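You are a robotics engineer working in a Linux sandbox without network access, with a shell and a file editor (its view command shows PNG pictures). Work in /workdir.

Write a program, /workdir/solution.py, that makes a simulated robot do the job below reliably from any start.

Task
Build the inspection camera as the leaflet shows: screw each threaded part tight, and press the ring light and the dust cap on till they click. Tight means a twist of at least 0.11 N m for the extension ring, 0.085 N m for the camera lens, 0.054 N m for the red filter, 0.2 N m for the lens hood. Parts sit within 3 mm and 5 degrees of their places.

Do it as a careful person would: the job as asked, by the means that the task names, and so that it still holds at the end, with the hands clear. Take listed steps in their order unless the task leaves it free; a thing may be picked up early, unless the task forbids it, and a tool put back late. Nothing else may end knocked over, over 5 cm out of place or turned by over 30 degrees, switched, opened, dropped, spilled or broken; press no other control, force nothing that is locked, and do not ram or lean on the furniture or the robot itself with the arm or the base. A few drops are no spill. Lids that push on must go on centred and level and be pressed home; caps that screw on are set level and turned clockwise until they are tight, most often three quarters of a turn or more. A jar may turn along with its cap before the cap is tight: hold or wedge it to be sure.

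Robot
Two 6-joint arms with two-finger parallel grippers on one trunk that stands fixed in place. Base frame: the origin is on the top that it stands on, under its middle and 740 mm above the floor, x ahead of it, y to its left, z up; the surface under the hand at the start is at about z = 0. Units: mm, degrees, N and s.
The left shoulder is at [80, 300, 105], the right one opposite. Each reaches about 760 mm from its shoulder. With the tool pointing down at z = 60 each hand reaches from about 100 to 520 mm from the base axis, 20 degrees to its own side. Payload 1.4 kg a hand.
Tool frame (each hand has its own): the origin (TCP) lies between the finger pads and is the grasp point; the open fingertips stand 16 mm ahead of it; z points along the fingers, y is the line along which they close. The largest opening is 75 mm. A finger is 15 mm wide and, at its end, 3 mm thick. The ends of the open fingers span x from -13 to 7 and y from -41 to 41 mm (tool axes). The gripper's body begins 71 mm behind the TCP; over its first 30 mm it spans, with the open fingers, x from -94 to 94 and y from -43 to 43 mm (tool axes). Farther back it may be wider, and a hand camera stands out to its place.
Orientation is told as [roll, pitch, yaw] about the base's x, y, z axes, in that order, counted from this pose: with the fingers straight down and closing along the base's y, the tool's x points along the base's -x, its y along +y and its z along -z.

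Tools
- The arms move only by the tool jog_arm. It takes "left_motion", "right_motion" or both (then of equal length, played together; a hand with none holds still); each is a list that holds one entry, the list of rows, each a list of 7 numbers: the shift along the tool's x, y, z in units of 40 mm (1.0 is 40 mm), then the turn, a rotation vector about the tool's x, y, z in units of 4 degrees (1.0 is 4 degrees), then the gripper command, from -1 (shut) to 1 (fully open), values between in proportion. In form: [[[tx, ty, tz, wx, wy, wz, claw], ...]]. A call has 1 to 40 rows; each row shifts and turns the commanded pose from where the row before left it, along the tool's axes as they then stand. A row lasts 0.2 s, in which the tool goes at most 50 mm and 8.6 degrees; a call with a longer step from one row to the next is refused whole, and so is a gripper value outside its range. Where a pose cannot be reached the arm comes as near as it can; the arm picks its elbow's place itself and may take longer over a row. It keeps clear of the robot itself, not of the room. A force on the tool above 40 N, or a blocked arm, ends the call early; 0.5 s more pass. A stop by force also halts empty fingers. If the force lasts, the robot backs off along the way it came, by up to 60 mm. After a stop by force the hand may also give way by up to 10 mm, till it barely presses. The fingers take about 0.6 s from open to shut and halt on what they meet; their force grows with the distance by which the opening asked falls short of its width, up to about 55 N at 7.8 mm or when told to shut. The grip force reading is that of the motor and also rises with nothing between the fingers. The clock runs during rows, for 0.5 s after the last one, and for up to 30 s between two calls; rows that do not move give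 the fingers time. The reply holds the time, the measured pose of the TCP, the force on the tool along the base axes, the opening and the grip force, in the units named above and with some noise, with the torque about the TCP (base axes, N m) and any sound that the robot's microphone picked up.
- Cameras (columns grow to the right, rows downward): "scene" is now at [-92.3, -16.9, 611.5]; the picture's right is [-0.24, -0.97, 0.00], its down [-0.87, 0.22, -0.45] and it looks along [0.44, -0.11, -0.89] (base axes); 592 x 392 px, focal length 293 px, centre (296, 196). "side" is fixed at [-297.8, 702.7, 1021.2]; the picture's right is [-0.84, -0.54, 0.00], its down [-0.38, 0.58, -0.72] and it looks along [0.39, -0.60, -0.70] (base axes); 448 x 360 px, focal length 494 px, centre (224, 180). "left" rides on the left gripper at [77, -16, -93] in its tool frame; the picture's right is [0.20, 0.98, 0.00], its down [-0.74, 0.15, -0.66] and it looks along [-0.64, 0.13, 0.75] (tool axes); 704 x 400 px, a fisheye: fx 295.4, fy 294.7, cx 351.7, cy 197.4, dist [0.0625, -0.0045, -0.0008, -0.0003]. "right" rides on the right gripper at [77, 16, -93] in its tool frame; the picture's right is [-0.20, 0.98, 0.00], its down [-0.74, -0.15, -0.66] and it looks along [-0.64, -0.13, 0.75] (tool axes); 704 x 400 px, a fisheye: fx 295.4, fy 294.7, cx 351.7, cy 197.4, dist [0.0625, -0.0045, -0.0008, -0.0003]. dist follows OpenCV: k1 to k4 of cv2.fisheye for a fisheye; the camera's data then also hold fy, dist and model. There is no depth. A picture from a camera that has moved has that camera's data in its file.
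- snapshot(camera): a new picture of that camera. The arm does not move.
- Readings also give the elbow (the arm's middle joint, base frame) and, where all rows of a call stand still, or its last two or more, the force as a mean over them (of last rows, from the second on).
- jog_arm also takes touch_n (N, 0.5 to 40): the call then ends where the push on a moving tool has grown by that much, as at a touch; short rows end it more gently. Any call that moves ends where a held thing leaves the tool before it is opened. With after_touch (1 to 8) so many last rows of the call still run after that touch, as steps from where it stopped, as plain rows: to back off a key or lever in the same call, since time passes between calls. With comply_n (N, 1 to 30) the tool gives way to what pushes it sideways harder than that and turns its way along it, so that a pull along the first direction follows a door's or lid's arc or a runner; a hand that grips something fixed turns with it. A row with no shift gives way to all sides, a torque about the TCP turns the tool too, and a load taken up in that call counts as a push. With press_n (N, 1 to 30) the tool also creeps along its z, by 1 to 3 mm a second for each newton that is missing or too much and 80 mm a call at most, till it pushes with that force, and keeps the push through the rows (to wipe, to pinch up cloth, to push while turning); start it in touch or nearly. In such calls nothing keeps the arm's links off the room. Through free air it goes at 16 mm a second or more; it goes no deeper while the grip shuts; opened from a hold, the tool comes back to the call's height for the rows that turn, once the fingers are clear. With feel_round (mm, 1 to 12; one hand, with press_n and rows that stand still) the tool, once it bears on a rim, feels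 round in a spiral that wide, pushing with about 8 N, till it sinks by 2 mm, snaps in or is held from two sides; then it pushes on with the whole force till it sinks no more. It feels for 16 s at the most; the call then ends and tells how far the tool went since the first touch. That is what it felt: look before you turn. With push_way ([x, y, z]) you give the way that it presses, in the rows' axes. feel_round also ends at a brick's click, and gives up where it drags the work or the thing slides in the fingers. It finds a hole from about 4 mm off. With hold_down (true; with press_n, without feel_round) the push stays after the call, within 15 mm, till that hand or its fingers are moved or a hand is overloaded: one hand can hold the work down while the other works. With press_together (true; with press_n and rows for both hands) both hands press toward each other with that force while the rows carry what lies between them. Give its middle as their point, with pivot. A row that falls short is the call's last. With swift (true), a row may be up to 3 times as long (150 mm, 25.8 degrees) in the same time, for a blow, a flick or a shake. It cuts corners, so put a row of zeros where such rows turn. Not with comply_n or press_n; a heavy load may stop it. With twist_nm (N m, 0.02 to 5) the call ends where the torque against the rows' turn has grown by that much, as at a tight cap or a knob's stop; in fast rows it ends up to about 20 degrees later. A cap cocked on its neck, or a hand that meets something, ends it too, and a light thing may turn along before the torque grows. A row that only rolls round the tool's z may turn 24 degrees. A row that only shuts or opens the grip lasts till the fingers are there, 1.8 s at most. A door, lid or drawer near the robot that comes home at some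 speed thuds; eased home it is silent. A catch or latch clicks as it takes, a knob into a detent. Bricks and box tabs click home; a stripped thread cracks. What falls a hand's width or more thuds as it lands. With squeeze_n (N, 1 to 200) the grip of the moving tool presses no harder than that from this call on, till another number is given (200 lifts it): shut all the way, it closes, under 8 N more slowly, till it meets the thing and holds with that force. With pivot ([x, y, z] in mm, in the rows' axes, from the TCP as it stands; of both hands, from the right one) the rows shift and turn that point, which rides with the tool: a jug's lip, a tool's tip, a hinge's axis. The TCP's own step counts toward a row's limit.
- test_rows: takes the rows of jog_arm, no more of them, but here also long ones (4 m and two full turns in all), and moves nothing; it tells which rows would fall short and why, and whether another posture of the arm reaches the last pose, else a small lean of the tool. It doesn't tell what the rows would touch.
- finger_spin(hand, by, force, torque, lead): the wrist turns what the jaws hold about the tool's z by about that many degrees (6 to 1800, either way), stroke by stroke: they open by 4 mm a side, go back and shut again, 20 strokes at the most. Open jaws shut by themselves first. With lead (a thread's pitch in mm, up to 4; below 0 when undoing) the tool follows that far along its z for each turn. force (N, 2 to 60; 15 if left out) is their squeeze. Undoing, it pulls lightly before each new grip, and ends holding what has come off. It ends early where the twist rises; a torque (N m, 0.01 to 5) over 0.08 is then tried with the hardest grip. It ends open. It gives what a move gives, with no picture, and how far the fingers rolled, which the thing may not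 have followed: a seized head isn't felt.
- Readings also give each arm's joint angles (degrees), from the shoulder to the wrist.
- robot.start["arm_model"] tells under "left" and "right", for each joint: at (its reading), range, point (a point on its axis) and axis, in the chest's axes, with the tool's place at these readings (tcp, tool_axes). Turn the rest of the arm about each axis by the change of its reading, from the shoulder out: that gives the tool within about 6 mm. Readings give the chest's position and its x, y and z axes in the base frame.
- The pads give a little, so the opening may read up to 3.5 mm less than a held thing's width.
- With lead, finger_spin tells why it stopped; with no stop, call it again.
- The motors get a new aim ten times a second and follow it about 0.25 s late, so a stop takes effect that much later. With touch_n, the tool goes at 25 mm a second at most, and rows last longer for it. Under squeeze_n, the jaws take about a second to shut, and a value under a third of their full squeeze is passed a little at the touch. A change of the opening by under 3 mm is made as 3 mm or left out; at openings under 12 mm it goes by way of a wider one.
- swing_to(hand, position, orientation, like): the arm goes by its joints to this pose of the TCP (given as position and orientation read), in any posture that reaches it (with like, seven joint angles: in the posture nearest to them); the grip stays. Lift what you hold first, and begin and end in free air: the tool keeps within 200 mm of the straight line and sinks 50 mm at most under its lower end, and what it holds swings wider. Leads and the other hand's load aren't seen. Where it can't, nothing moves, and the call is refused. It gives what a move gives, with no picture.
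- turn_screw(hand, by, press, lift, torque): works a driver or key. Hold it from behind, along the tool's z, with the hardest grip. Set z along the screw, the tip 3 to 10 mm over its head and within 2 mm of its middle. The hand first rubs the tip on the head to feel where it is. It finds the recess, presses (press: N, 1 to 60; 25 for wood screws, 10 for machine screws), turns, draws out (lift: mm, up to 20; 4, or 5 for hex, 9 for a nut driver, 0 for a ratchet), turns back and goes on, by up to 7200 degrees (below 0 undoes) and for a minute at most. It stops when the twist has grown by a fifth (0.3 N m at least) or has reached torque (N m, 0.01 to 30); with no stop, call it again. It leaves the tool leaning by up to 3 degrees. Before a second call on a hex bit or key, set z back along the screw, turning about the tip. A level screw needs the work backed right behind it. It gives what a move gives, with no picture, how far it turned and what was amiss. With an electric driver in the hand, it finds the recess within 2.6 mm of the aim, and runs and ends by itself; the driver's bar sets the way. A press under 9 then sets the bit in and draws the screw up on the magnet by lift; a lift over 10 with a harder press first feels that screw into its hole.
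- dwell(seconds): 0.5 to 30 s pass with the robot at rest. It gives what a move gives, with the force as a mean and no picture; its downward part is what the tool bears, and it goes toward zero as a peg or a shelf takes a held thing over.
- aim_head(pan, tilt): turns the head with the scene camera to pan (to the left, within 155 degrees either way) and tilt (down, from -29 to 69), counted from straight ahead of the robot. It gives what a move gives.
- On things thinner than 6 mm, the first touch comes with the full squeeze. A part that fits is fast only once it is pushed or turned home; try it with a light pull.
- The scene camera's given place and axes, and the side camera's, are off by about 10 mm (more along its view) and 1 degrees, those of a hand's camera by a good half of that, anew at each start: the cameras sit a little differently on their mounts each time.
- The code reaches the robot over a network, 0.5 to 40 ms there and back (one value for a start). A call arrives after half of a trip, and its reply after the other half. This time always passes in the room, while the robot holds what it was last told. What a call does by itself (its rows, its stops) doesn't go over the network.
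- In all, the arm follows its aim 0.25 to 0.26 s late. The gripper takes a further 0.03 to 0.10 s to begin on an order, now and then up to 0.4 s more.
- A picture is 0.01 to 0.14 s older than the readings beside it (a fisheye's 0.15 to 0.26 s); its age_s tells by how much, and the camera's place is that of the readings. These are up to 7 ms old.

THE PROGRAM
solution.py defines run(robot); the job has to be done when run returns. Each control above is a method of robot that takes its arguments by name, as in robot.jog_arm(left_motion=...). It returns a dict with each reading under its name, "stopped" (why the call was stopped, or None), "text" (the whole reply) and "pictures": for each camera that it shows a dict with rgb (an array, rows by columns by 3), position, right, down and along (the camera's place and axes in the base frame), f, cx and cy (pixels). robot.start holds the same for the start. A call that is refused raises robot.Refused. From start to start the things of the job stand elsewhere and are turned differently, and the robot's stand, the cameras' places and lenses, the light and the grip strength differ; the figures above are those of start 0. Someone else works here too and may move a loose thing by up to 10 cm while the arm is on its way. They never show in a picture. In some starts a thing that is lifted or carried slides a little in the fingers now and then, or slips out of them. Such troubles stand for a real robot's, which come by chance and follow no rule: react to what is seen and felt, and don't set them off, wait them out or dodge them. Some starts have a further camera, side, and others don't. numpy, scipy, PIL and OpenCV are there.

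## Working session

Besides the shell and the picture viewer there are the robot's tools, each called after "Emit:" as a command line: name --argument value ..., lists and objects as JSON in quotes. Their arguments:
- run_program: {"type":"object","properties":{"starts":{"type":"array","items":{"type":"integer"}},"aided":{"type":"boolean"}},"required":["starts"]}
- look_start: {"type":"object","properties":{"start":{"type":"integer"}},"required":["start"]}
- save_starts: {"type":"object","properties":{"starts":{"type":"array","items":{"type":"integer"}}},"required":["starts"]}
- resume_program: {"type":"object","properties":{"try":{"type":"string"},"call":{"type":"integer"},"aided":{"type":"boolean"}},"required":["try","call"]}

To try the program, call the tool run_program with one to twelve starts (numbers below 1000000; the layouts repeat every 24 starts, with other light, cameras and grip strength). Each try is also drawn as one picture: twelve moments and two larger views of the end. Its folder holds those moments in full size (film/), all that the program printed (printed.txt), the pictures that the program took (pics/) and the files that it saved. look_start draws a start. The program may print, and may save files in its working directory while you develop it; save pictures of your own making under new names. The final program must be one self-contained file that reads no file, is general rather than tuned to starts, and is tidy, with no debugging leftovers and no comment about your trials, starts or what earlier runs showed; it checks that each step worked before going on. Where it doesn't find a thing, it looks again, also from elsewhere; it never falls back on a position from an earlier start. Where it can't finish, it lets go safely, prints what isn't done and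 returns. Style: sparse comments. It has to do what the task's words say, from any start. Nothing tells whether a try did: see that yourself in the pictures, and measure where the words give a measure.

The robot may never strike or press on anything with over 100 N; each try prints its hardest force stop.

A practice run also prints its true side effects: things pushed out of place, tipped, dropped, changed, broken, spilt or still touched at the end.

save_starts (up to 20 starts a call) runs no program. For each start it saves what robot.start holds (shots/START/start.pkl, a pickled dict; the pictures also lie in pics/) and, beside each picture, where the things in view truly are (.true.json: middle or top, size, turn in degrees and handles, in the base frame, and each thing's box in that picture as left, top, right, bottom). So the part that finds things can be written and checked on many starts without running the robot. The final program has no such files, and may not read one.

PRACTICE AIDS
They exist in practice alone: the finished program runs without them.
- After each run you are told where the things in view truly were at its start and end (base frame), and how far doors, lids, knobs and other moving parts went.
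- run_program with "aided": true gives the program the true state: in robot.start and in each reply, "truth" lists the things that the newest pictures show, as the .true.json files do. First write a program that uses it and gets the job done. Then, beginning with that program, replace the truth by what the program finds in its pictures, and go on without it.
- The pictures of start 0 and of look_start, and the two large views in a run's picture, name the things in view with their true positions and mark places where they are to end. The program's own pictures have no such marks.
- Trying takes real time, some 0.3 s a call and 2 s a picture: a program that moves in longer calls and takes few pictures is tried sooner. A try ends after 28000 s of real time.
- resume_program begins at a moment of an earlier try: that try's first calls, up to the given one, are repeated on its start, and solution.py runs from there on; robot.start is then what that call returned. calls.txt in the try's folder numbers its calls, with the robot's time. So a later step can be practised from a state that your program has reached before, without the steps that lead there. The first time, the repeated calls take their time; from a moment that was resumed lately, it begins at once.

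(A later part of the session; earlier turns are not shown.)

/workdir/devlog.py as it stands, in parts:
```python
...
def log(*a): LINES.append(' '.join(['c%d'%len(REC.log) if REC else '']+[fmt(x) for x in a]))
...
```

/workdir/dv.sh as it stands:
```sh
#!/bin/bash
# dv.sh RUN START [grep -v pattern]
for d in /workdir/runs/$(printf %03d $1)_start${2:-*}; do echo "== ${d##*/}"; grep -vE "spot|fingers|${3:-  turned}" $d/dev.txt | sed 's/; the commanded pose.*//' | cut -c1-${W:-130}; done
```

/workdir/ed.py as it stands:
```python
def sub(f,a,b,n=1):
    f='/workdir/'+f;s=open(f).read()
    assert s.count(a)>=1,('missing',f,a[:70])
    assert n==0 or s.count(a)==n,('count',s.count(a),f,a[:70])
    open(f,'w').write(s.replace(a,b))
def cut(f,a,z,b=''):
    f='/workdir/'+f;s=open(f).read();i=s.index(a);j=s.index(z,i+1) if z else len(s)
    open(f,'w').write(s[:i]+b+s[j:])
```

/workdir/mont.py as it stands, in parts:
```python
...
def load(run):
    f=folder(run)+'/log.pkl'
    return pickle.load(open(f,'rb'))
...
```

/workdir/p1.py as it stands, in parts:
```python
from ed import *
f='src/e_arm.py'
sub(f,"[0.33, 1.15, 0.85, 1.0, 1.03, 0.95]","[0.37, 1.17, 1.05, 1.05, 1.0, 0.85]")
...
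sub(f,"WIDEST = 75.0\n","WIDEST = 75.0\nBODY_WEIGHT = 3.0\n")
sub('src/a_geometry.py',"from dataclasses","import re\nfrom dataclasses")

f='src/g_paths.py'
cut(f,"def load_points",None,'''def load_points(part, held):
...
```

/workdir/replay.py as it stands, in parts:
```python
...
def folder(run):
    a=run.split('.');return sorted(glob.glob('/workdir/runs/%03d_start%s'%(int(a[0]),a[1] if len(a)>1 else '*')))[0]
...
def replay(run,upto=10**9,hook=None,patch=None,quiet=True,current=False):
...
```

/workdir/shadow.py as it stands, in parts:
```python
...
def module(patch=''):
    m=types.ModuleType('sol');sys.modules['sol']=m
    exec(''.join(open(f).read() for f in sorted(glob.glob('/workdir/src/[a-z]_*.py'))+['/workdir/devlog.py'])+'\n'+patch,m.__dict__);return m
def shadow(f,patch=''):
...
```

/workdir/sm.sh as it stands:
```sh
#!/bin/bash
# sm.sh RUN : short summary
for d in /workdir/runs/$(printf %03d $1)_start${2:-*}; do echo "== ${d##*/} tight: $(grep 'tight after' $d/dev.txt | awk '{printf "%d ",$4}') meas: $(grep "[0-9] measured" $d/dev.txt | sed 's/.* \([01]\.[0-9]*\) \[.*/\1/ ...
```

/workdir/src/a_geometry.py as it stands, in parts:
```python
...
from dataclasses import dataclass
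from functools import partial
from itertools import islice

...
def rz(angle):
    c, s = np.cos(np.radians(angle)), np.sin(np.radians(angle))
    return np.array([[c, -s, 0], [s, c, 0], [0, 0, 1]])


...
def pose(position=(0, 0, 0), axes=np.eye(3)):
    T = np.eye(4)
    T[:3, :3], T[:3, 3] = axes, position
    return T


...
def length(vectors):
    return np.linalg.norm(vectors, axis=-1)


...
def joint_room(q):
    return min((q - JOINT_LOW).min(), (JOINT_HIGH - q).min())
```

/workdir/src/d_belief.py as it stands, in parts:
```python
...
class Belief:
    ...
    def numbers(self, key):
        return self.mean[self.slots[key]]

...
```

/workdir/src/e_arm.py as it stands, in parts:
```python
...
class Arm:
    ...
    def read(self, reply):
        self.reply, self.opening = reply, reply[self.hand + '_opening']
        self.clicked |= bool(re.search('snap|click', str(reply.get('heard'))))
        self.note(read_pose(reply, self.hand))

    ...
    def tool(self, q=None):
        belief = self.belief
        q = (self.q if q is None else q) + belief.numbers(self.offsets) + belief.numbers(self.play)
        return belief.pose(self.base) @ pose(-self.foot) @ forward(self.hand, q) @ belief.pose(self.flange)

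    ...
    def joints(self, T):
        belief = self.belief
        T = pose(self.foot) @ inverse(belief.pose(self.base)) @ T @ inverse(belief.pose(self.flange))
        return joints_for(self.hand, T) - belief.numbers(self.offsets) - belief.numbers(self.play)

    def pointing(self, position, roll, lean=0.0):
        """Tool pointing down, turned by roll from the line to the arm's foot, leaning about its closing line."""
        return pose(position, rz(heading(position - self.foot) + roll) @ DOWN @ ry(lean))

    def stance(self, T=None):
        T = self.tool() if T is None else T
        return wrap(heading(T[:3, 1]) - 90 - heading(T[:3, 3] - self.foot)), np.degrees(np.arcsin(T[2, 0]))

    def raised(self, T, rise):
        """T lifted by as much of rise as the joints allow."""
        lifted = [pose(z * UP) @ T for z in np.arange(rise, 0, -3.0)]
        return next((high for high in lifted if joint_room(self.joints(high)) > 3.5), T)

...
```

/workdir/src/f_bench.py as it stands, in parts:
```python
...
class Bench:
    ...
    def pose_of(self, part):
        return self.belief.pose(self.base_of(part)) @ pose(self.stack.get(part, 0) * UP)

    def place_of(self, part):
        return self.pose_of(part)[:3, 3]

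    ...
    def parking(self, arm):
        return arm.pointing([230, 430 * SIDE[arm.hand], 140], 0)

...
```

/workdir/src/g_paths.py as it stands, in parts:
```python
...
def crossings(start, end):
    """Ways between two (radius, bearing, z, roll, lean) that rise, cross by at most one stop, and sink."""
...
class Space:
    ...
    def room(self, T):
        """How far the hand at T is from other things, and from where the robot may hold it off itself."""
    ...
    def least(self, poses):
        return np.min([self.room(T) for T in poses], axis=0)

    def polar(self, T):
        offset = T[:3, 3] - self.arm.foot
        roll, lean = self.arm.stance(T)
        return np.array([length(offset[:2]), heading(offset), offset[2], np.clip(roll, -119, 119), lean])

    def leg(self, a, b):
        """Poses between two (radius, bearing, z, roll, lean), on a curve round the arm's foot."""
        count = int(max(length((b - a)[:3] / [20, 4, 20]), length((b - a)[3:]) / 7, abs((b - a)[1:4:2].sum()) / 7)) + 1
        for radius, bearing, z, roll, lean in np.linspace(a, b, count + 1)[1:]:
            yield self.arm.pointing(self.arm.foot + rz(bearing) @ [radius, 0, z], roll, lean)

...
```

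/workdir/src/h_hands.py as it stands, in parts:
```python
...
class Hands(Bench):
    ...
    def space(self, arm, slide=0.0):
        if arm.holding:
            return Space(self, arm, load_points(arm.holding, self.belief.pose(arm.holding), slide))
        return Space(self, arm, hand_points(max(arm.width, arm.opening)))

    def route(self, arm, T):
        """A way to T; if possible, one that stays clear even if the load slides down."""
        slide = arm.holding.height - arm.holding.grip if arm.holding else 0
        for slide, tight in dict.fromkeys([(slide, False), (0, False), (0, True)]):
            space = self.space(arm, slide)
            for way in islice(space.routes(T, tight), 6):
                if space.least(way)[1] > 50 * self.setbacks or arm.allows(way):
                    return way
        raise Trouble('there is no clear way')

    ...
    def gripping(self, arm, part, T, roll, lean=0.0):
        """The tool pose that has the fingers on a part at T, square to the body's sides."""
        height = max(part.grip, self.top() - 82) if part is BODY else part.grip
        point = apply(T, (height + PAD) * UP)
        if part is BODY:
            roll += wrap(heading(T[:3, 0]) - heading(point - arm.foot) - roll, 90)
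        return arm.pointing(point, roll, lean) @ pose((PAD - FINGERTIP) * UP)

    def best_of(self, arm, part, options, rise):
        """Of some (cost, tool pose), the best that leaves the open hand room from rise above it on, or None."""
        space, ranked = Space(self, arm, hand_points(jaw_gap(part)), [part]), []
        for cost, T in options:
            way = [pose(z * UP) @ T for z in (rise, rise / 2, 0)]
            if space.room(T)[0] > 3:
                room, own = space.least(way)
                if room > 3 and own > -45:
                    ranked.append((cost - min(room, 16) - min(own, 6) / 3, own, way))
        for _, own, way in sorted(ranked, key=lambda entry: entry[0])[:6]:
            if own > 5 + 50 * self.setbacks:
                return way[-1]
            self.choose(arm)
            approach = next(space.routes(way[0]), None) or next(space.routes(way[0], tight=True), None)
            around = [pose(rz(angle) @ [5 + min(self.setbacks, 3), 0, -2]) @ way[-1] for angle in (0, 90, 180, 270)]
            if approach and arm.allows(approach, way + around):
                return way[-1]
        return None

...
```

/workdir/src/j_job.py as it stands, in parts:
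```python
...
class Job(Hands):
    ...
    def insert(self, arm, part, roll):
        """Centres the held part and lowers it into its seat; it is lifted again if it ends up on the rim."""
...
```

Emit:
run_program --starts '[16,18,19,20,21,22,23]' --aided true

```text
start 16: the program ran to its end; ended at 796 s after 478 calls; force stops 0; side effects: none; picture: runs/021_start16/film.png
truly, at the start (base frame, mm): camera body middle [251.0, 66.0, 24.0], turned -126.0 degrees; diffuser ring middle [291.0, -253.0, 6.0], turned 94.0 degrees; extension ring middle [154.0, 198.0, 8.0], turned 148.0 degrees; camera lens middle [299.0, -105.0, 19.0], turned 66.0 degrees; red filter middle [349.0, -9.0, 6.0], turned 45.0 degrees; ring light middle [158.0, -182.0, 29.0], turned -166.0 degrees; lens hood middle [60.0, -84.0, 11.0], turned 172.0 degrees; dust cap middle [269.0, 262.0, 10.0], turned 58.0 degrees; leaflet middle [531.0, -122.0, 133.0], turned -92.0 degrees
truly, at the end (base frame, mm): camera body middle [247.0, -64.0, 24.0], turned -75.0 degrees; diffuser ring middle [291.0, -253.0, 6.0], turned 94.0 degrees; extension ring middle [243.0, -65.0, 52.0], turned 143.0 degrees; camera lens middle [243.0, -65.0, 78.0], turned 79.0 degrees; red filter middle [349.0, -9.0, 6.0], turned 45.0 degrees; ring light middle [158.0, -182.0, 29.0], turned -166.0 degrees; lens hood middle [60.0, -84.0, 11.0], turned 172.0 degrees; dust cap middle [269.0, 262.0, 10.0], turned 58.0 degrees; leaflet middle [531.0, -122.0, 133.0], turned -92.0 degrees
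Not mounted: camera lens, red filter, ring light, diffuser ring, lens hood, dust cap

start 18: the program ran to its end; ended at 1106 s after 584 calls; force stops 0; side effects: none; picture: runs/021_start18/film.png
truly, at the start (base frame, mm): camera body middle [128.0, -118.0, 24.0], turned 160.0 degrees; diffuser ring middle [177.0, 70.0, 6.0], turned 105.0 degrees; extension ring middle [219.0, -82.0, 8.0], turned 85.0 degrees; camera lens middle [274.0, 303.0, 19.0], turned -44.0 degrees; red filter middle [245.0, 73.0, 6.0], turned 111.0 degrees; ring light middle [51.0, 131.0, 29.0], turned 71.0 degrees; lens hood middle [322.0, 64.0, 11.0], turned 62.0 degrees; dust cap middle [394.0, 343.0, 10.0], turned -71.0 degrees; leaflet middle [516.0, 36.0, 133.0], turned -87.0 degrees
truly, at the end (base frame, mm): camera body middle [143.0, -22.0, 24.0], turned 64.0 degrees; diffuser ring middle [147.0, -24.0, 100.0], turned 73.0 degrees; extension ring middle [147.0, -24.0, 52.0], turned 97.0 degrees; camera lens middle [147.0, -24.0, 75.0], turned 165.0 degrees; red filter middle [147.0, -24.0, 97.0], turned 87.0 degrees; ring light middle [147.0, -24.0, 71.0], turned 101.0 degrees; lens hood middle [147.0, -24.0, 104.0], turned 0.0 degrees; dust cap middle [147.0, -24.0, 120.0], turned -154.0 degrees
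The camera is built.

start 19: the program ran to its end; ended at 1096 s after 601 calls; force stops 0; side effects: none; picture: runs/021_start19/film.png
truly, at the start (base frame, mm): camera body middle [281.0, 163.0, 24.0], turned 79.0 degrees; diffuser ring middle [321.0, -91.0, 6.0], turned -105.0 degrees; extension ring middle [116.0, -184.0, 8.0], turned 144.0 degrees; camera lens middle [186.0, 187.0, 19.0], turned -63.0 degrees; red filter middle [372.0, -22.0, 6.0], turned 5.0 degrees; ring light middle [153.0, 10.0, 29.0], turned 162.0 degrees; lens hood middle [286.0, 2.0, 11.0], turned 63.0 degrees; dust cap middle [377.0, 116.0, 10.0], turned 137.0 degrees; leaflet middle [587.0, -84.0, 133.0], turned -90.0 degrees
truly, at the end (base frame, mm): camera body middle [350.0, 172.0, 33.0], turned -57.0 degrees; diffuser ring middle [386.0, 108.0, 52.0], turned -143.0 degrees; extension ring middle [361.0, 147.0, 40.0], turned 24.0 degrees; camera lens middle [373.0, 128.0, 46.0], turned -146.0 degrees; red filter middle [385.0, 110.0, 52.0], turned 5.0 degrees; ring light middle [371.0, 131.0, 45.0], turned -152.0 degrees; lens hood middle [388.0, 105.0, 54.0], turned 42.0 degrees; dust cap middle [377.0, 116.0, 10.0], turned 137.0 degrees; leaflet middle [587.0, -84.0, 133.0], turned -90.0 degrees
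Not mounted: dust cap

start 20: the program ran to its end; ended at 1150 s after 637 calls; force stops 0; side effects: none; picture: runs/021_start20/film.png
truly, at the start (base frame, mm): camera body middle [295.0, -55.0, 24.0], turned 94.0 degrees; diffuser ring middle [181.0, -323.0, 6.0], turned 16.0 degrees; extension ring middle [376.0, -100.0, 8.0], turned 173.0 degrees; camera lens middle [147.0, 164.0, 19.0], turned -153.0 degrees; red filter middle [408.0, 63.0, 6.0], turned 29.0 degrees; ring light middle [294.0, 123.0, 29.0], turned -52.0 degrees; lens hood middle [170.0, -59.0, 11.0], turned 163.0 degrees; dust cap middle [185.0, 281.0, 10.0], turned -67.0 degrees; leaflet middle [564.0, -124.0, 133.0], turned -89.0 degrees
truly, at the end (base frame, mm): camera body middle [222.0, 14.0, 24.0], turned 29.0 degrees; diffuser ring middle [224.0, 10.0, 100.0], turned 76.0 degrees; extension ring middle [224.0, 10.0, 52.0], turned 172.0 degrees; camera lens middle [224.0, 10.0, 75.0], turned 121.0 degrees; red filter middle [224.0, 10.0, 97.0], turned -63.0 degrees; ring light middle [224.0, 10.0, 71.0], turned -128.0 degrees; lens hood middle [224.0, 10.0, 104.0], turned 132.0 degrees; dust cap middle [224.0, 10.0, 120.0], turned -104.0 degrees
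The camera is built.

start 21: the program ran to its end; ended at 1103 s after 590 calls; force stops 0; side effects: none; picture: runs/021_start21/film.png
truly, at the start (base frame, mm): camera body middle [232.0, -71.0, 24.0], turned 64.0 degrees; diffuser ring middle [287.0, 79.0, 6.0], turned -124.0 degrees; extension ring middle [348.0, 9.0, 8.0], turned 17.0 degrees; camera lens middle [309.0, 227.0, 19.0], turned -20.0 degrees; red filter middle [400.0, 296.0, 6.0], turned -168.0 degrees; ring light middle [362.0, -85.0, 29.0], turned 25.0 degrees; lens hood middle [82.0, 93.0, 11.0], turned -149.0 degrees; dust cap middle [189.0, 89.0, 10.0], turned -19.0 degrees; leaflet middle [555.0, 153.0, 133.0], turned -96.0 degrees
truly, at the end (base frame, mm): camera body middle [219.0, -33.0, 24.0], turned -43.0 degrees; diffuser ring middle [216.0, -36.0, 100.0], turned 162.0 degrees; extension ring middle [216.0, -36.0, 52.0], turned -84.0 degrees; camera lens middle [216.0, -36.0, 75.0], turned -138.0 degrees; red filter middle [216.0, -36.0, 97.0], turned 71.0 degrees; ring light middle [216.0, -36.0, 71.0], turned 7.0 degrees; lens hood middle [216.0, -36.0, 104.0], turned -121.0 degrees; dust cap middle [216.0, -36.0, 120.0], turned -43.0 degrees; leaflet middle [555.0, 153.0, 133.0], turned -96.0 degrees
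The camera is built.

start 22: the program ran to its end; ended at 1088 s after 564 calls; force stops 0; side effects: none; picture: runs/021_start22/film.png
truly, at the start (base frame, mm): camera body middle [280.0, 201.0, 24.0], turned -19.0 degrees; diffuser ring middle [351.0, -313.0, 6.0], turned 173.0 degrees; extension ring middle [294.0, 29.0, 8.0], turned -114.0 degrees; camera lens middle [408.0, -116.0, 19.0], turned -143.0 degrees; red filter middle [237.0, -14.0, 6.0], turned -74.0 degrees; ring light middle [313.0, -127.0, 29.0], turned -162.0 degrees; lens hood middle [234.0, -245.0, 11.0], turned 146.0 degrees; dust cap middle [379.0, 83.0, 10.0], turned -155.0 degrees; leaflet middle [568.0, -133.0, 133.0], turned -86.0 degrees
truly, at the end (base frame, mm): camera body middle [152.0, 43.0, 24.0], turned 83.0 degrees; diffuser ring middle [156.0, 42.0, 100.0], turned -171.0 degrees; extension ring middle [156.0, 42.0, 52.0], turned 79.0 degrees; camera lens middle [156.0, 42.0, 75.0], turned -175.0 degrees; red filter middle [156.0, 42.0, 97.0], turned -142.0 degrees; ring light middle [156.0, 42.0, 71.0], turned -176.0 degrees; lens hood middle [156.0, 42.0, 104.0], turned 166.0 degrees; dust cap middle [156.0, 42.0, 120.0], turned 152.0 degrees; leaflet middle [568.0, -133.0, 133.0], turned -86.0 degrees
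The camera is built.

start 23: the program ran to its end; ended at 1046 s after 533 calls; force stops 0; side effects: none; picture: runs/021_start23/film.png
truly, at the start (base frame, mm): camera body middle [393.0, -154.0, 24.0], turned -112.0 degrees; diffuser ring middle [253.0, 99.0, 6.0], turned 121.0 degrees; extension ring middle [256.0, 189.0, 8.0], turned 145.0 degrees; camera lens middle [90.0, 12.0, 19.0], turned -170.0 degrees; red filter middle [280.0, -8.0, 6.0], turned -89.0 degrees; ring light middle [292.0, -234.0, 29.0], turned -49.0 degrees; lens hood middle [208.0, -135.0, 11.0], turned -141.0 degrees; dust cap middle [328.0, 199.0, 10.0], turned 171.0 degrees; leaflet middle [591.0, 44.0, 133.0], turned -90.0 degrees
truly, at the end (base frame, mm): camera body middle [172.0, -16.0, 24.0], turned -115.0 degrees; diffuser ring middle [168.0, -13.0, 100.0], turned 43.0 degrees; extension ring middle [168.0, -14.0, 52.0], turned 5.0 degrees; camera lens middle [168.0, -14.0, 75.0], turned -161.0 degrees; red filter middle [168.0, -14.0, 97.0], turned -106.0 degrees; ring light middle [168.0, -14.0, 71.0], turned -42.0 degrees; lens hood middle [168.0, -14.0, 104.0], turned -148.0 degrees; dust cap middle [168.0, -14.0, 120.0], turned 92.0 degrees
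The camera is built.
```

```bash
cd /workdir; ./sm.sh 21; W=120 ./dv.sh 21 16 xxx | awk '/picked camera lens/{f=1} f' | head -24;  W=140 ./dv.sh 21 19 xxx | tail -32 | head -22
```

```text
== 021_start16 tight: 1105  meas: 0.90  unsettled 11 carried cambo 
c183 again [-0.70 -3.09 58.73]
c208 again [-1.35 -3.83 59.41]
c233 again [-2.99 -4.75 59.51]
c258 again [-4.47 -3.55 59.44]
c258 TROUBLE the camera lens does not go in lens 190,1,59 y59 t1 | body 190,2,0 y-72 t0
c260 resync [-1.26 3.28 3.99 -3.59 0.86 -0.17]
c269 GONE body 243,-65,0 y-75 t0
c269 TROUBLE the camera lens is not where it was lens 243,-65,59 y79 t0 | body 243,-65,0 y-75 t0
c278 tested 10 7 row 9, 10, 13, 16 (row 9: the arm would meet the robot's body; short by 7.0 mm and 1.0 deg
c278 TROUBLE the camera lens is not where it was lens 243,-65,59 y79 t0 | body 243,-65,0 y-75 t0
c330 TROUBLE the camera lens is not where it was lens 243,-65,59 y79 t0 | body 243,-65,0 y-75 t0
c369 TROUBLE the camera lens is not where it was lens 243,-65,59 y79 t0 | body 243,-65,0 y-75 t0
c425 tested 10 7 row 9, 10, 13, 16 (row 9: the arm would meet the robot's body; short by 7.0 mm and 1.0 deg
c425 TROUBLE the camera lens is not where it was lens 243,-65,59 y79 t0 | body 243,-65,0 y-75 t0
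c477 TROUBLE the camera lens is not where it was lens 243,-65,59 y79 t0 | body 243,-65,0 y-75 t0
== 021_start18 tight: 1089 1083 1106 1082  meas: 0.87 1.00 1.00 0.98 0.98 1.00 1.00  unsettled 2 carried dusca 
c30 TROUBLE the camera body is not where it was ring 219,-82,0 y85 t0 | body 143,-34,0 y161 t0
c384 resync [-0.74 1.42 -2.62 1.29 -1.34 0.47]
== 021_start19 tight: 1107 1107 1108 1106  meas: 0.92 1.00 0.98 0.92 0.99 0.93  unsettled 2 carried extri 
c39   ! jog_arm  {'right hand out of reach, approached as far as the arm can': "row 1 (row 1: the arm would meet the robot's body; short by 
c40 TROUBLE the right arm was halted ring 116,-184,0 y144 t0 | body 285,162,0 y79 t0
c44 tested 1 7 row 7 (row 7: the arm would meet the robot's body; short by 3.0 mm and 0.0 degrees; anothe
c45 tested 2 7 row 4, 5, 8 (row 4: the arm would meet the robot's body; short by 7.0 mm and 0.0 degrees; 
c46 tested 4 7 row 4, 6, 7, 10 (row 4: the arm would meet the robot's body; short by 3.0 mm and 4.0 degre
c47 tested 25 7 row 25, 27, 28, 31 (row 25: the arm would meet the robot's body; short by 8.0 mm and 0.0 d
c48 tested 23 7 row 21, 22, 23, 25, 26, 29, 30 (row 21: the arm would meet the robot's body; short by 2.0 
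c49 tested 28 7 row 26, 27, 28, 30, 31, 34, 35 (row 26: the arm would meet the robot's body; short by 2.0 
c573 TROUBLE there is no clear way cap 377,116,0 y137 t0 | body 332,189,0 y-79 t0
c577 resync [-0.55 0.89 1.37 0.17 2.71 -0.43]
c579 GONE body 340,179,0 y-57 t55
c579 TROUBLE something has been moved cap 377,116,0 y137 t0 | body 340,179,0 y-57 t55
c582 TROUBLE there is no clear way cap 377,116,0 y137 t0 | body 346,170,0 y-57 t75
c585 TROUBLE there is no clear way cap 377,116,0 y137 t0 | body 346,170,0 y-57 t75
c588 TROUBLE there is no clear way cap 377,116,0 y137 t0 | body 346,170,0 y-57 t75
c591 TROUBLE there is no clear way cap 377,116,0 y137 t0 | body 346,170,0 y-57 t75
c594 TROUBLE there is no clear way cap 377,116,0 y137 t0 | body 346,170,0 y-57 t75
c597 TROUBLE there is no clear way cap 377,116,0 y137 t0 | body 346,170,0 y-57 t75
== 021_start20 tight: 1107 1107 1119 1106  meas: 0.88 0.99 1.00 0.94 1.00 1.00 1.00  unsettled 7 carried cambo extri dusca 
c37   ! jog_arm stopped in row 6 (right hand): the held thing left the tool
c38 TROUBLE the camera body is not where it was ring 376,-100,0 y173 t0 | body 298,-51,0 y97 t0
c69 TROUBLE the extension ring is not where it was ring 423,-149,0 y170 t0 | body 224,3,0 y162 t0
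c415 resync [0.56 0.86 -2.48 0.84 -1.40 0.26]
c449 tested 20 7 row 22, 23, 26 (row 22: the arm would meet the robot's body; short by 16.0 mm and 0.0 degr
c564 tested 16 7 row 18, 19, 22 (row 18: the arm would meet the robot's body; short by 22.0 mm and 0.0 degr
c565 tested 14 7 row 16, 17, 20 (row 16: the arm would meet the robot's body; short by 18.0 mm and 0.0 degr
c566 tested 13 7 row 15, 16, 19 (row 15: the arm would meet the robot's body; short by 8.0 mm and 0.0 degre
c567 tested 13 7 row 15, 16, 19 (row 15: the arm would meet the robot's body; short by 18.0 mm and 0.0 degr
c568 tested 22 7 row 22, 24, 25, 27, 28 (row 22: the arm would meet the robot's body; short by 4.0 mm and 4
c569 tested 20 7 row 22, 23, 26 (row 22: the arm would meet the robot's body; short by 18.0 mm and 0.0 degr
c570 tested 16 7 row 18, 19, 22 (row 18: the arm would meet the robot's body; short by 22.0 mm and 0.0 degr
c571 tested 14 7 row 16, 17, 20 (row 16: the arm would meet the robot's body; short by 18.0 mm and 0.0 degr
c572 tested 13 7 row 15, 16, 19 (row 15: the arm would meet the robot's body; short by 8.0 mm and 0.0 degre
c573 tested 13 7 row 15, 16, 19 (row 15: the arm would meet the robot's body; short by 18.0 mm and 0.0 degr
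c574 tested 22 7 row 22, 24, 25, 27, 28 (row 22: the arm would meet the robot's body; short by 4.0 mm and 4
c575 tested 20 7 row 22, 23, 26 (row 22: the arm would meet the robot's body; short by 18.0 mm and 0.0 degr
c576 tested 15 7 row 17, 18, 21 (row 17: the arm would meet the robot's body; short by 13.0 mm and 0.0 degr
== 021_start21 tight: 1105 1093 1107 1081  meas: 0.85 0.98 1.00 1.00 0.95 1.00 1.00  unsettled 5 carried cambo 
c138 TROUBLE the camera lens is not where it was lens 235,206,0 y-17 t0 | body 195,-28,0 y37 t0
== 021_start22 tight: 1100 1107 1107 1092  meas: 0.88 0.92 0.99 0.98 1.00 0.98 1.00  unsettled 4 carried cambo 
c261 again [2.19 -2.98 93.69]
== 021_start23 tight: 1093 1105 1107 1082  meas: 0.97 0.94 1.00 1.00 0.97 1.00 1.00  unsettled 3 carried cambo 
c140 tested 16 7 row 22, 23 (row 22: the arm would meet the robot's body; short by 6.0 mm and 0.0 degrees; 
c141 tested 16 7 row 19, 21, 22, 23 (row 19: the arm would meet the robot's body; short by 6.0 mm and 0.0 d
c490 TROUBLE the dust cap is not where it was cap 360,243,0 y170 t0 | body 168,-14,0 y-115 t0
c161 picked camera lens right 108.00 0.00 31.00
c177 over [-0.0 0.1 65.0] r108 F-1 T -0.01 true 1,0,65 t0 y170 | 202,11 y-77
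c181 unsettled [1.03 2.27 0.27]
c182 down [-0.5 -2.4 59.0] r108 F4 T -0.03 true 0,0,59 t0 y170 | 201,9 y-77
c183 stirred [-0.7 -3.1 58.7] r90 F2 T 0.04 true -1,0,59 t0 y152 | 202,9 y-77
c183 again [-0.70 -3.09 58.73]
c193 unsettled [1.35 -0.12 1.16]
c202 unsettled [1.12 0.70 2.10]
c202 over [-1.5 -0.6 62.2] r108 F-4 T -0.03 true 0,0,58 t1 y168 | 199,9 y-75
c206 unsettled [1.98 2.53 0.38]
c207 down [-2.2 -2.4 59.5] r108 F3 T -0.02 true 1,0,59 t1 y168 | 198,7 y-75
c208 stirred [-1.4 -3.8 59.4] r90 F0 T 0.05 true 1,0,59 t1 y151 | 198,7 y-75
c208 again [-1.35 -3.83 59.41]
c218 unsettled [1.08 0.74 2.32]
c227 unsettled [2.50 -0.45 1.82]
c227 over [-2.3 -1.0 62.4] r108 F-4 T -0.02 true 1,0,59 t1 y167 | 197,7 y-73
c231 unsettled [2.30 3.83 0.64]
c232 down [-2.6 -3.6 59.2] r108 F3 T -0.01 true 0,0,59 t1 y166 | 197,4 y-73
c233 stirred [-3.0 -4.7 59.5] r84 F1 T 0.06 true 0,0,59 t1 y144 | 195,4 y-74
c233 again [-2.99 -4.75 59.51]
c243 unsettled [3.59 -0.23 3.40]
c252 unsettled [0.59 0.94 2.15]
c252 over [-1.4 -0.2 62.3] r108 F-5 T 0.01 true 0,-1,58 t0 y165 | 193,5 y-71
c256 unsettled [1.53 2.92 0.64]
c511   turned 258 p9 tw0.10 [1.3 0.3 117.9] r36 F6 T 0.10 true 0,-1,95 t0 y-153 | 318,183 y-43
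c512   turned 330 p9 tw0.06 [-0.3 -1.7 117.6] r-35 F8 T 0.06 true 0,0,95 t0 y135 | 318,183 y-43
c513   turned 402 p9 tw0.08 [-1.3 -0.6 117.4] r-107 F8 T 0.08 true 1,0,95 t1 y63 | 318,183 y-43
c523   turned 474 p9 tw0.05 [0.9 1.6 117.1] r36 F5 T 0.05 true 1,-1,94 t1 y-5 | 318,185 y-46
c524   turned 546 p9 tw0.08 [-0.0 -0.3 116.6] r-36 F8 T 0.08 true 0,-1,94 t0 y-77 | 319,185 y-46
c525   turned 617 p9 tw0.04 [-1.0 0.1 116.2] r-107 F8 T 0.04 true 0,0,94 t0 y-148 | 319,185 y-47
c536   turned 689 p9 tw0.10 [0.7 1.3 118.2] r36 F5 T 0.10 true 1,-0,94 t1 y142 | 319,186 y-49
c537   turned 761 p9 tw0.04 [-0.3 0.7 117.8] r-36 F8 T 0.04 true 0,-0,94 t0 y71 | 319,186 y-49
c538   turned 833 p9 tw0.05 [-0.7 1.2 117.4] r-107 F8 T 0.05 true 0,1,93 t1 y0 | 320,186 y-50
c550 unsettled [-0.65 0.59 -1.57]
c552   turned 905 p9 tw0.07 [1.9 1.2 114.9] r36 F6 T 0.07 true 2,-0,93 t1 y-69 | 319,188 y-53
c553   turned 977 p9 tw0.09 [0.2 0.1 114.2] r-36 F8 T 0.09 true 1,-0,93 t0 y-141 | 319,188 y-53
c554   turned 1049 p9 tw0.08 [-1.0 0.7 113.2] r-107 F8 T 0.08 true -0,-0,93 t0 y147 | 320,188 y-53
c566   turned 1073 p9 tw0.21 [4.6 2.2 117.4] r84 F7 T 0.21 true 0,-0,93 t1 y139 | 326,191 y-67
c567   turned 1084 p15 tw0.25 [6.7 2.8 116.7] r74 F13 T 0.25 true 0,-1,93 t1 y132 | 328,192 y-71
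c568   turned 1095 p21 tw0.37 [8.8 2.6 116.4] r63 F18 T 0.37 true -1,-1,93 t1 y125 | 330,191 y-74
c569   turned 1106 p21 tw0.35 [10.5 1.1 116.5] r52 F19 T 0.35 true -1,-0,93 t0 y119 | 332,189 y-79
c569 tight after 1106.33
c569 done [10.5 1.1 116.5] r52 F19 T 0.35 true -1,-0,93 t0 y119 | 332,189 y-79
c573 measured lens hood 0.93 [-0.41 -0.00 0.20 -0.31 0.94 -0.00]
c573 MOUNTED hood 331,189,93 y40 t0 | body 332,189,0 y-79 t0
c573 TROUBLE there is no clear way cap 377,116,0 y137 t0 | body 332,189,0 y-79 t0
```

```bash
cd /workdir && export OMP_NUM_THREADS=1; cat > cl.py <<'E'
from mont import *
d=load(sys.argv[1]);h=sys.argv[4];names=sys.argv[5:] or ['camera body']
for c in range(int(sys.argv[2]),int(sys.argv[3])+1):
    e=d['log'][c-1];r=e['r'];T={t['name']:t for t in r.get('truth') or []}
    print(c,e['call'][:4],len(e['args'].get(h+'_motion',[[]])[0]) or '',*[x for x in (r.get(h+'_position'),r.get(h+'_joint angles') and [round(a) for a in np.delete(r[h+'_joint angles'],2)],r.get(h+'_opening'),r.get('heard')) if x is not None],*[(T[n]['centre'],T[n]['tilt']) for n in names if n in T and e['call']!='snapshot'],*['%s %.2f'%(f['name'].split()[-1],f['support']) for f in e.get('fits',[])])
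E
python3 cl.py 21.19 569 581 left; W=200 ./dv.sh 21 19 xxx | grep -E '^c57[3-9]'; python3 fm.py "21.19:573,579" 2 0.9 ":,:"
```

```text
569 jog_ 9 [329.2, 190.4, 113.5] [17, 12, 94, 76, 92, 44] 57.2 ([336.0, 190.0, 24.0], 0)
570 jog_ 2 [329.0, 190.8, 114.6] [17, 12, 93, 76, 92, 44] 57.2 ([336.0, 190.0, 24.0], 0)
571 jog_ 2 [329.3, 191.0, 114.7] [17, 12, 93, 76, 92, 44] 74.9 ([336.0, 190.0, 24.0], 0)
572 jog_ 7 [334.2, 189.6, 145.7] [17, 13, 85, 83, 92, 44] 74.9 ([336.0, 190.0, 24.0], 0)
573 snap  cap 1.00 body 0.89 hood 0.93
574 jog_ 2 [335.7, 188.9, 146.2] [17, 13, 85, 83, 92, 44] 43.9 ([336.0, 190.0, 24.0], 0)
575 jog_ 2 [335.8, 188.9, 146.3] [17, 13, 85, 83, 92, 44] 43.9 ([336.0, 190.0, 24.0], 0)
576 jog_ 4 [340.1, 188.2, 154.6] [17, 14, 82, 84, 91, 44] 43.9 ([336.0, 190.0, 24.0], 0)
577 jog_ 12 [386.9, 98.6, 99.4] [24, 27, 77, 74, 87, 64] 43.9 ([344.0, 181.0, 37.0], 55)
578 swin  [387.0, 97.8, 99.7] [24, 27, 77, 74, 87, 64] 43.9 ([344.0, 181.0, 37.0], 55)
579 snap  body 0.13 body 0.20 cap 0.79
580 jog_ 2 [386.9, 97.4, 99.9] [24, 27, 77, 74, 87, 64] 43.9 ([344.0, 181.0, 37.0], 55)
581 jog_ 2 [387.0, 97.4, 100.0] [24, 27, 77, 74, 87, 64] 43.9 ([344.0, 181.0, 37.0], 55)
c573 measured lens hood 0.93 [-0.41 -0.00 0.20 -0.31 0.94 -0.00]
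c573 MOUNTED hood 331,189,93 y40 t0 | body 332,189,0 y-79 t0
c573 TROUBLE there is no clear way cap 377,116,0 y137 t0 | body 332,189,0 y-79 t0
c577 resync [-0.55 0.89 1.37 0.17 2.71 -0.43]
c579 GONE body 340,179,0 y-57 t55
c579 TROUBLE something has been moved cap 377,116,0 y137 t0 | body 340,179,0 y-57 t55
2
```

View /workdir/v/a.png

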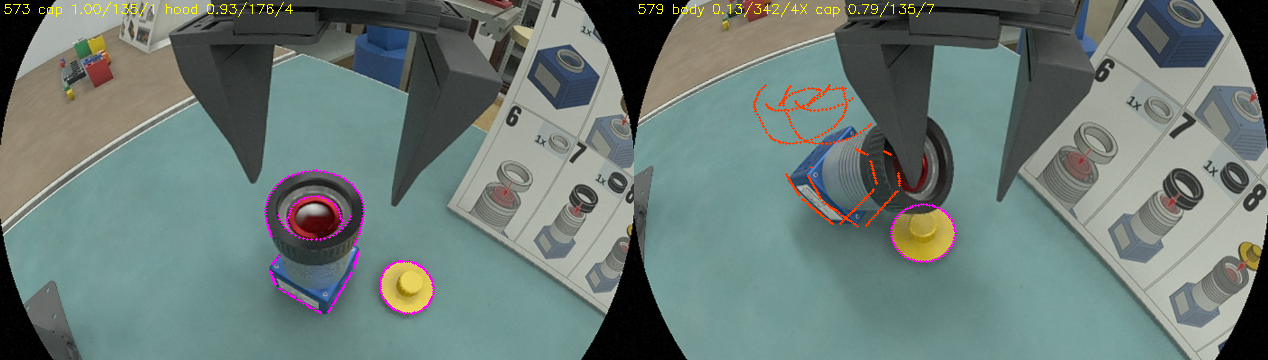

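```bash
cd /workdir && cat replay.py; ls runs/021_start19 | head -20
```

```text
# replays a run's log through that run's own solution.py; hook(g, call_no) is called before each call
import sys,glob,pickle,cv2,numpy as np,os
def folder(run):
    a=run.split('.');return sorted(glob.glob('/workdir/runs/%03d_start%s'%(int(a[0]),a[1] if len(a)>1 else '*')))[0]
class Done(BaseException): pass
class Fake:
    class Refused(Exception): pass
    def __init__(s,d,upto,hook): s.d=d;s.start=d['start'];s.i=0;s.upto=upto;s.hook=hook
    def __getattr__(s,n):
        def f(**k):
            if s.hook: s.hook(s.i)
            if s.i>=min(s.upto,len(s.d['log'])): raise Done
            e=s.d['log'][s.i];s.i+=1
            if e['call']!=n: print('DIVERGED at',s.i,e['call'],n);raise Done
            if not e['r']: raise s.Refused('refused')
            r=dict(e['r']);r['pictures']={c:{**p,'rgb':cv2.imdecode(p['png'],1)} for c,p in r['pictures'].items()}
            return r
        return f
def replay(run,upto=10**9,hook=None,patch=None,quiet=True,current=False):
    F=folder(run);d=pickle.load(open(F+'/log.pkl','rb'));g={'__name__':'sol'}
    import types;m=types.ModuleType('sol');sys.modules['sol']=m;g=m.__dict__
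    src='/workdir/solution.py' if current else F+'/solution.py'
    exec(compile(open(src).read(),src,'exec'),g)
    if quiet: g['log']=lambda *a:None
    init=g['Job'].__init__
    def keep(self,*a): g['JOB']=self;init(self,*a)
    g['Job'].__init__=keep;g['Rec'].save=lambda s:None
    if patch: patch(g)
    try: g['run'](Fake(d,upto,(lambda i:hook(g,i)) if hook else None))
    except Done: pass
    return g
calls.txt
dev.txt
film
film.png
log.pkl
pics
printed.txt
solution.py
```

```bash
cd /workdir && export OMP_NUM_THREADS=1; cat > /tmp/r.py <<'E'
import sys;sys.path.insert(0,'/workdir')
from replay import *
def patch(g):
    old=g['Hands'].route
    def route(self,arm,T):
        n=len(g['REC'].log)
        if n<573: return old(self,arm,T)
        sp=self.space(arm)
        print('route at',n,'tool',arm.tool()[:3,3],arm.stance(),'room',sp.room(arm.tool()),sp.least(sp.leg(*[sp.polar(arm.tool())]*2)),'goal',T[:3,3],arm.stance(T),sp.room(T),'body',self.place_of(g['BODY']),'off',self.belief.numbers(arm.offsets),'q',arm.q)
        w=old(self,arm,T)
        for P in w: print('  ',P[:3,3],sp.room(P))
        return w
    g['Hands'].route=route
g=replay('21.19',578,patch=patch)
E
time python3 /tmp/r.py
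```

```text
route at 573 tool [335.47 184.21 148.3 ] (np.float64(52.484339362624894), np.float64(-0.9704220505748881)) room [ 17.76 128.44] [ 17.99 128.78] goal [376.76 112.63  90.13] (np.float64(72.0), np.float64(0.0)) [  9.73 165.71] body [330.87 186.59  -0.  ] off [-0.03  0.24  0.12 -1.6  -1.56  2.27] q [16.85 13.3  85.07 82.93 91.43 44.03]
route at 576 tool [340.91 183.08 157.7 ] (np.float64(52.37613142099491), np.float64(-1.7678032909180987)) room [ 26.79 132.51] [ 27.3 133.7] goal [376.76 112.63  90.13] (np.float64(72.0), np.float64(0.0)) [ 19.44 165.87] body [330.87 186.59  -0.  ] off [-0.03  0.24  0.12 -1.6  -1.56  2.27] q [16.72 13.72 82.28 84.12 91.42 44.03]
   [325.27 172.65 157.14] [ 26.73 127.29]
   [309.34 163.54 156.57] [ 26.17 121.28]
   [293.21 155.75 156.01] [ 25.94 115.65]
   [307.01 148.34 145.03] [ 14.94 128.91]
   [320.86 141.02 134.05] [  3.94 119.89]
   [334.76 133.78 123.07] [  4.04 121.25]
   [348.71 126.64 112.09] [  8.08 135.97]
   [362.71 119.59 101.11] [ 13.65 150.84]
   [376.76 112.63  90.13] [ 19.44 165.87]
real	0m17.047s
user	0m16.868s
sys	0m0.260s
```

```bash
cd /workdir && export OMP_NUM_THREADS=1; sed -i 's/n<573/n<580/; s/,578,/,586,/' /tmp/r.py; python3 /tmp/r.py | cut -c1-420; python3 cl.py 21.19 30 60 right 'extension ring' | cut -c1-150
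```

```text
route at 582 tool [387.94  91.42 146.49] (np.float64(74.77635516632321), np.float64(1.9457081563341518)) room [ 13.42 175.23] [-100 -100] goal [230. 430. 140.] (np.float64(0.0), np.float64(0.0)) [85.9  70.58] body [330.68 186.64   0.  ] off [-0.07  0.21  0.13 -1.54 -1.57  2.28] q [24.41 27.73 66.39 83.27 86.64 64.45]
route at 585 tool [387.98  90.86 146.74] (np.float64(74.73254517738695), np.float64(1.9551543974484524)) room [ 13.6  175.07] [-100 -100] goal [230. 430. 140.] (np.float64(0.0), np.float64(0.0)) [85.9 70.6] body [330.68 186.64   0.  ] off [-0.07  0.21  0.13 -1.54 -1.57  2.28] q [24.45 27.66 66.45 83.11 86.55 64.4 ]
30 snap  light 0.95 ring 0.93
31 jog_ 8 [112.0, -183.2, 40.6] [49, -24, 143, 62, 88, 47] 53.0 ([116.0, -184.0, 8.0], 0)
32 jog_ 5 [112.0, -182.0, 40.6] [50, -24, 143, 62, 88, 47] 53.0 ([116.0, -184.0, 8.0], 0)
33 snap  light 0.92 ring 1.00
34 jog_ 6 [110.9, -181.2, 25.4] [50, -23, 146, 57, 88, 47] 53.0 ([116.0, -184.0, 8.0], 0)
35 snap  light 1.00 ring 0.94
36 jog_ 5 [110.7, -182.0, 25.4] [50, -24, 146, 57, 88, 47] 53.0 ([116.0, -184.0, 8.0], 0)
37 jog_ 5 [113.4, -178.6, 24.8] [50, -22, 146, 57, 88, 47] 53.0 ([116.0, -184.0, 8.0], 0)
38 jog_ 5 [113.1, -179.3, 25.7] [50, -23, 146, 57, 88, 47] 53.0 ([116.0, -184.0, 8.0], 0)
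39 jog_ 5 [112.2, -180.3, 24.4] [50, -23, 146, 57, 88, 47] 53.0 ([116.0, -184.0, 8.0], 0)
40 swin  [112.4, -180.4, 24.4] [50, -23, 146, 57, 88, 47] 53.0 ([116.0, -184.0, 8.0], 0)
41 jog_ 2 [112.7, -180.5, 24.6] [50, -23, 146, 57, 88, 47] 53.0 ([116.0, -184.0, 8.0], 0)
42 jog_ 2 [112.7, -180.5, 24.6] [50, -23, 146, 57, 88, 47] 53.0 ([116.0, -184.0, 8.0], 0)
43 jog_ 11 [113.8, -181.2, 86.9] [49, -27, 134, 72, 88, 46] 53.0 ([116.0, -184.0, 8.0], 0)
44 test 8 ([116.0, -184.0, 8.0], 0)
45 test 9 ([116.0, -184.0, 8.0], 0)
46 test 11 ([116.0, -184.0, 8.0], 0)
47 test 32 ([116.0, -184.0, 8.0], 0)
48 test 30 ([116.0, -184.0, 8.0], 0)
49 test 35 ([116.0, -184.0, 8.0], 0)
50 test 17 ([116.0, -184.0, 8.0], 0)
51 test 26 ([116.0, -184.0, 8.0], 0)
52 jog_ 29 [233.7, -429.2, 139.8] [-37, -2, 104, 79, 90, 2] 53.0 ([116.0, -184.0, 8.0], 0)
53 swin  [234.7, -429.3, 139.6] [-37, -2, 104, 79, 90, 2] 53.0 ([116.0, -184.0, 8.0], 0)
54 test  ([116.0, -184.0, 8.0], 0)
55 jog_  [234.7, -429.3, 139.6] [-37, -2, 104, 79, 90, 2] 53.0 ([116.0, -184.0, 8.0], 0)
56 swin  [234.7, -429.3, 139.6] [-37, -2, 104, 79, 90, 2] 53.0 ([116.0, -184.0, 8.0], 0)
57 test 34 ([116.0, -184.0, 8.0], 0)
58 test 27 ([116.0, -184.0, 8.0], 0)
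59 jog_ 30 [113.8, -178.5, 83.8] [64, 8, 118, 84, 88, 0] 53.0 ([116.0, -184.0, 8.0], 0)
60 snap  ring 0.99
```

```bash
cd /workdir && export OMP_NUM_THREADS=1 && PYTHONPATH=/workdir python3 - <<'E'
from ed import *
cut('src/g_paths.py',"    def leg(self, a, b):",None,"""    def reachable(self, radius, bearing, z, roll, lean):
        \"\"\"The pose at these polar figures, or as little below it as the joints allow.\"\"\"
        return self.arm.raised(self.arm.pointing(self.arm.foot + rz(bearing) @ [radius, 0, z - 60], roll, lean), 60, 2.5)

    def leg(self, a, b, needed):
        \"\"\"Poses from a to b round the arm's foot, closer together where there is less room; None if there is too little.\"\"\"
        rows = max(length((b - a)[:3] / [20, 4, 20]), length((b - a)[3:]) / 7, abs((b - a)[1:4:2].sum()) / 7, 0.1)
        poses, done, pace = [], 0.0, 0.4
        while done < rows:
            done = min(rows, done + pace)
            poses.append(self.reachable(*(a + (b - a) * done / rows)))
            room = self.room(poses[-1])
            if (room < needed(poses[-1])).any():
                return None
            pace = np.clip(room[0] / 22, 0.25, 1)
        return poses

    def routes(self, T, clearance=14):
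        \"\"\"Ways to T, the shortest first, that keep the clearance wherever their ends allow it.\"\"\"
        start, end, tight = self.polar(self.arm.tool()), self.polar(T), clearance < 14
        ends = [(P, self.room(P) - [1.5, 1 + 2 * tight]) for P in (self.reachable(*start), T)]

        def needed(P):
            return np.min([(clearance, -8 * tight)] + [np.maximum(room + 0.25 * length((P - at)[:2, 3]), -60)
                                                       for at, room in ends], axis=0)

        ways = crossings(start, end)
        for x in (-55, 55) if tight else ():
            ways += [[start] + way for way in crossings(self.polar(self.arm.tool() @ pose([x, 0, 0])), end)]
        ways = dict.fromkeys(tuple(stop for stop, _ in groupby(map(tuple, way))) for way in ways)
        leg = cache(lambda a, b: self.leg(np.array(a), np.array(b), needed))
        for way in sorted(ways, key=lambda way: length(np.diff(way, axis=0) * [1, 5, 1, 1, 1]).sum()):
            legs = list(zip(way, way[1:] or way))
            if ends[1][1][0] > 0 and all(leg(a, b) for a, b in legs):
                yield [step for a, b in legs for step in leg(a, b)]
""")
sub('src/a_geometry.py',"from functools import partial\nfrom itertools import islice","from functools import cache, partial\nfrom itertools import groupby, islice")
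sub('src/e_arm.py',"def raised(self, T, rise):","def raised(self, T, rise, margin=3.5):")
sub('src/e_arm.py',"joint_room(self.joints(high)) > 3.5), T)","joint_room(self.joints(high)) > margin), T)")
sub('src/h_hands.py',"""        for slide, tight in dict.fromkeys([(slide, False), (0, False), (0, True)]):""","""        for slide, clearance in dict.fromkeys([(slide, 14), (0, 14), (0, 10), (0, 5)]):""")
sub('src/h_hands.py',"space.routes(T, tight)","space.routes(T, clearance)")
sub('src/h_hands.py',"space.routes(way[0], tight=True)","space.routes(way[0], 10)")
E
python3 --version; cat > swap.py <<'E'
# replay a run with its own code up to a call, then hand the state to the current sources
import sys;sys.path.insert(0,'/workdir')
from replay import *
import types,time
def state(run,upto):
    f='/tmp/state_%s_%d.pkl'%(run,upto)
    if not os.path.exists(f):
        g=replay(run,upto);J=g['JOB'];N=lambda p:p.name if hasattr(p,'name') else p
        pickle.dump(dict(slots={N(k):v for k,v in J.belief.slots.items()},refs={N(k):v for k,v in J.belief.references.items()},mean=J.belief.mean,cov=J.belief.covariance,
          arms=[dict(q=a.q,aim=a.aim,width=a.width,opening=a.opening,holding=N(a.holding)) for a in J.arms],stack={N(k):v for k,v in J.stack.items()},placed=[N(p) for p in J.placed],leaflet=J.leaflet,todo=[N(p) for p in J.todo]),open(f,'wb'))
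    s=pickle.load(open(f,'rb'));m=types.ModuleType('sol');sys.modules['sol']=m
    exec(''.join(open(f).read() for f in sorted(glob.glob('/workdir/src/[a-z]_*.py'))+['/workdir/devlog.py']),m.__dict__)
    class R: start=pickle.load(open(folder(run)+'/log.pkl','rb'))['start']
    J=m.Job(R);B={p.name:p for p in m.PARTS};P=lambda k:B.get(k,k)
    J.belief.slots={P(k):v for k,v in s['slots'].items()};J.belief.references={P(k):v for k,v in s['refs'].items()};J.belief.mean=s['mean'];J.belief.covariance=s['cov']
    for a,d in zip(J.arms,s['arms']): vars(a).update(d);a.holding=P(a.holding);a.allows=lambda *a:True
    J.stack={P(k):v for k,v in s['stack'].items()};J.placed=[P(p) for p in s['placed']];J.todo=[P(p) for p in s['todo']];J.leaflet=s['leaflet']
    return m,J
E
cat > /tmp/r.py <<'E'
from swap import *
for run,c,k,goal in (('21.19',573,0,'cap'),('21.19',582,0,'park'),('19.8',578,1,'park')):
    m,J=state(run,c);arm=J.arms[k]
    if goal=='cap': arm.width=44;arm.opening=75;T=arm.raised(J.gripping(arm,m.CAP,J.pose_of(m.CAP),72),65)
    else: T=J.parking(arm)
    t=time.time();w=J.route(arm,T);sp=J.space(arm);print(run,c,'%.1fs'%(time.time()-t),len(w),' '.join('%d,%d,%d:%d'%(*P[:3,3],sp.room(P)[0]) for P in w[:16]))
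E
PYTHONPATH=/workdir python3 /tmp/r.py
```

```text
Python 3.13.15Traceback (most recent call last):
  File "/tmp/r.py", line 1, in <module>
    from swap import *
  File "/workdir/swap.py", line 3, in <module>
    from replay import *
  File "/workdir/replay.py", line 2, in <module>
    import sys,glob,pickle,cv2,numpy as np,os
ModuleNotFoundError: No module named 'cv2'
```

```bash
cd /workdir && export OMP_NUM_THREADS=1; echo $PYTHONPATH; python3 - < /tmp/r.py
```

```text
21.19 573 0.4s 14 335,180,148:18 336,174,148:18 336,167,148:18 336,160,148:18 342,154,148:18 353,142,148:18 364,129,142:12 371,120,136:11 376,112,133:18 376,112,131:18 376,112,123:18 376,112,107:15 376,112,93:9 376,112,90:9
21.19 582 0.1s 37 388,101,122:-8 388,107,122:-8 388,113,125:-5 387,119,128:-2 387,125,128:-2 387,131,131:0 386,137,131:0 386,142,134:3 385,148,134:3 384,154,137:6 383,161,137:6 382,167,140:9 380,177,143:12 377,190,146:15 372,205,146:15 367,219,146:15
19.8 578 0.0s 30 203,4,147:9 211,-1,147:13 221,-10,147:13 231,-19,146:18 244,-32,149:29 259,-48,149:41 271,-64,148:45 283,-82,151:60 293,-100,150:66 302,-118,150:74 310,-136,149:88 316,-155,149:98 321,-174,148:104 324,-193,148:124 326,-212,147:119 327,-230,147:116
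```

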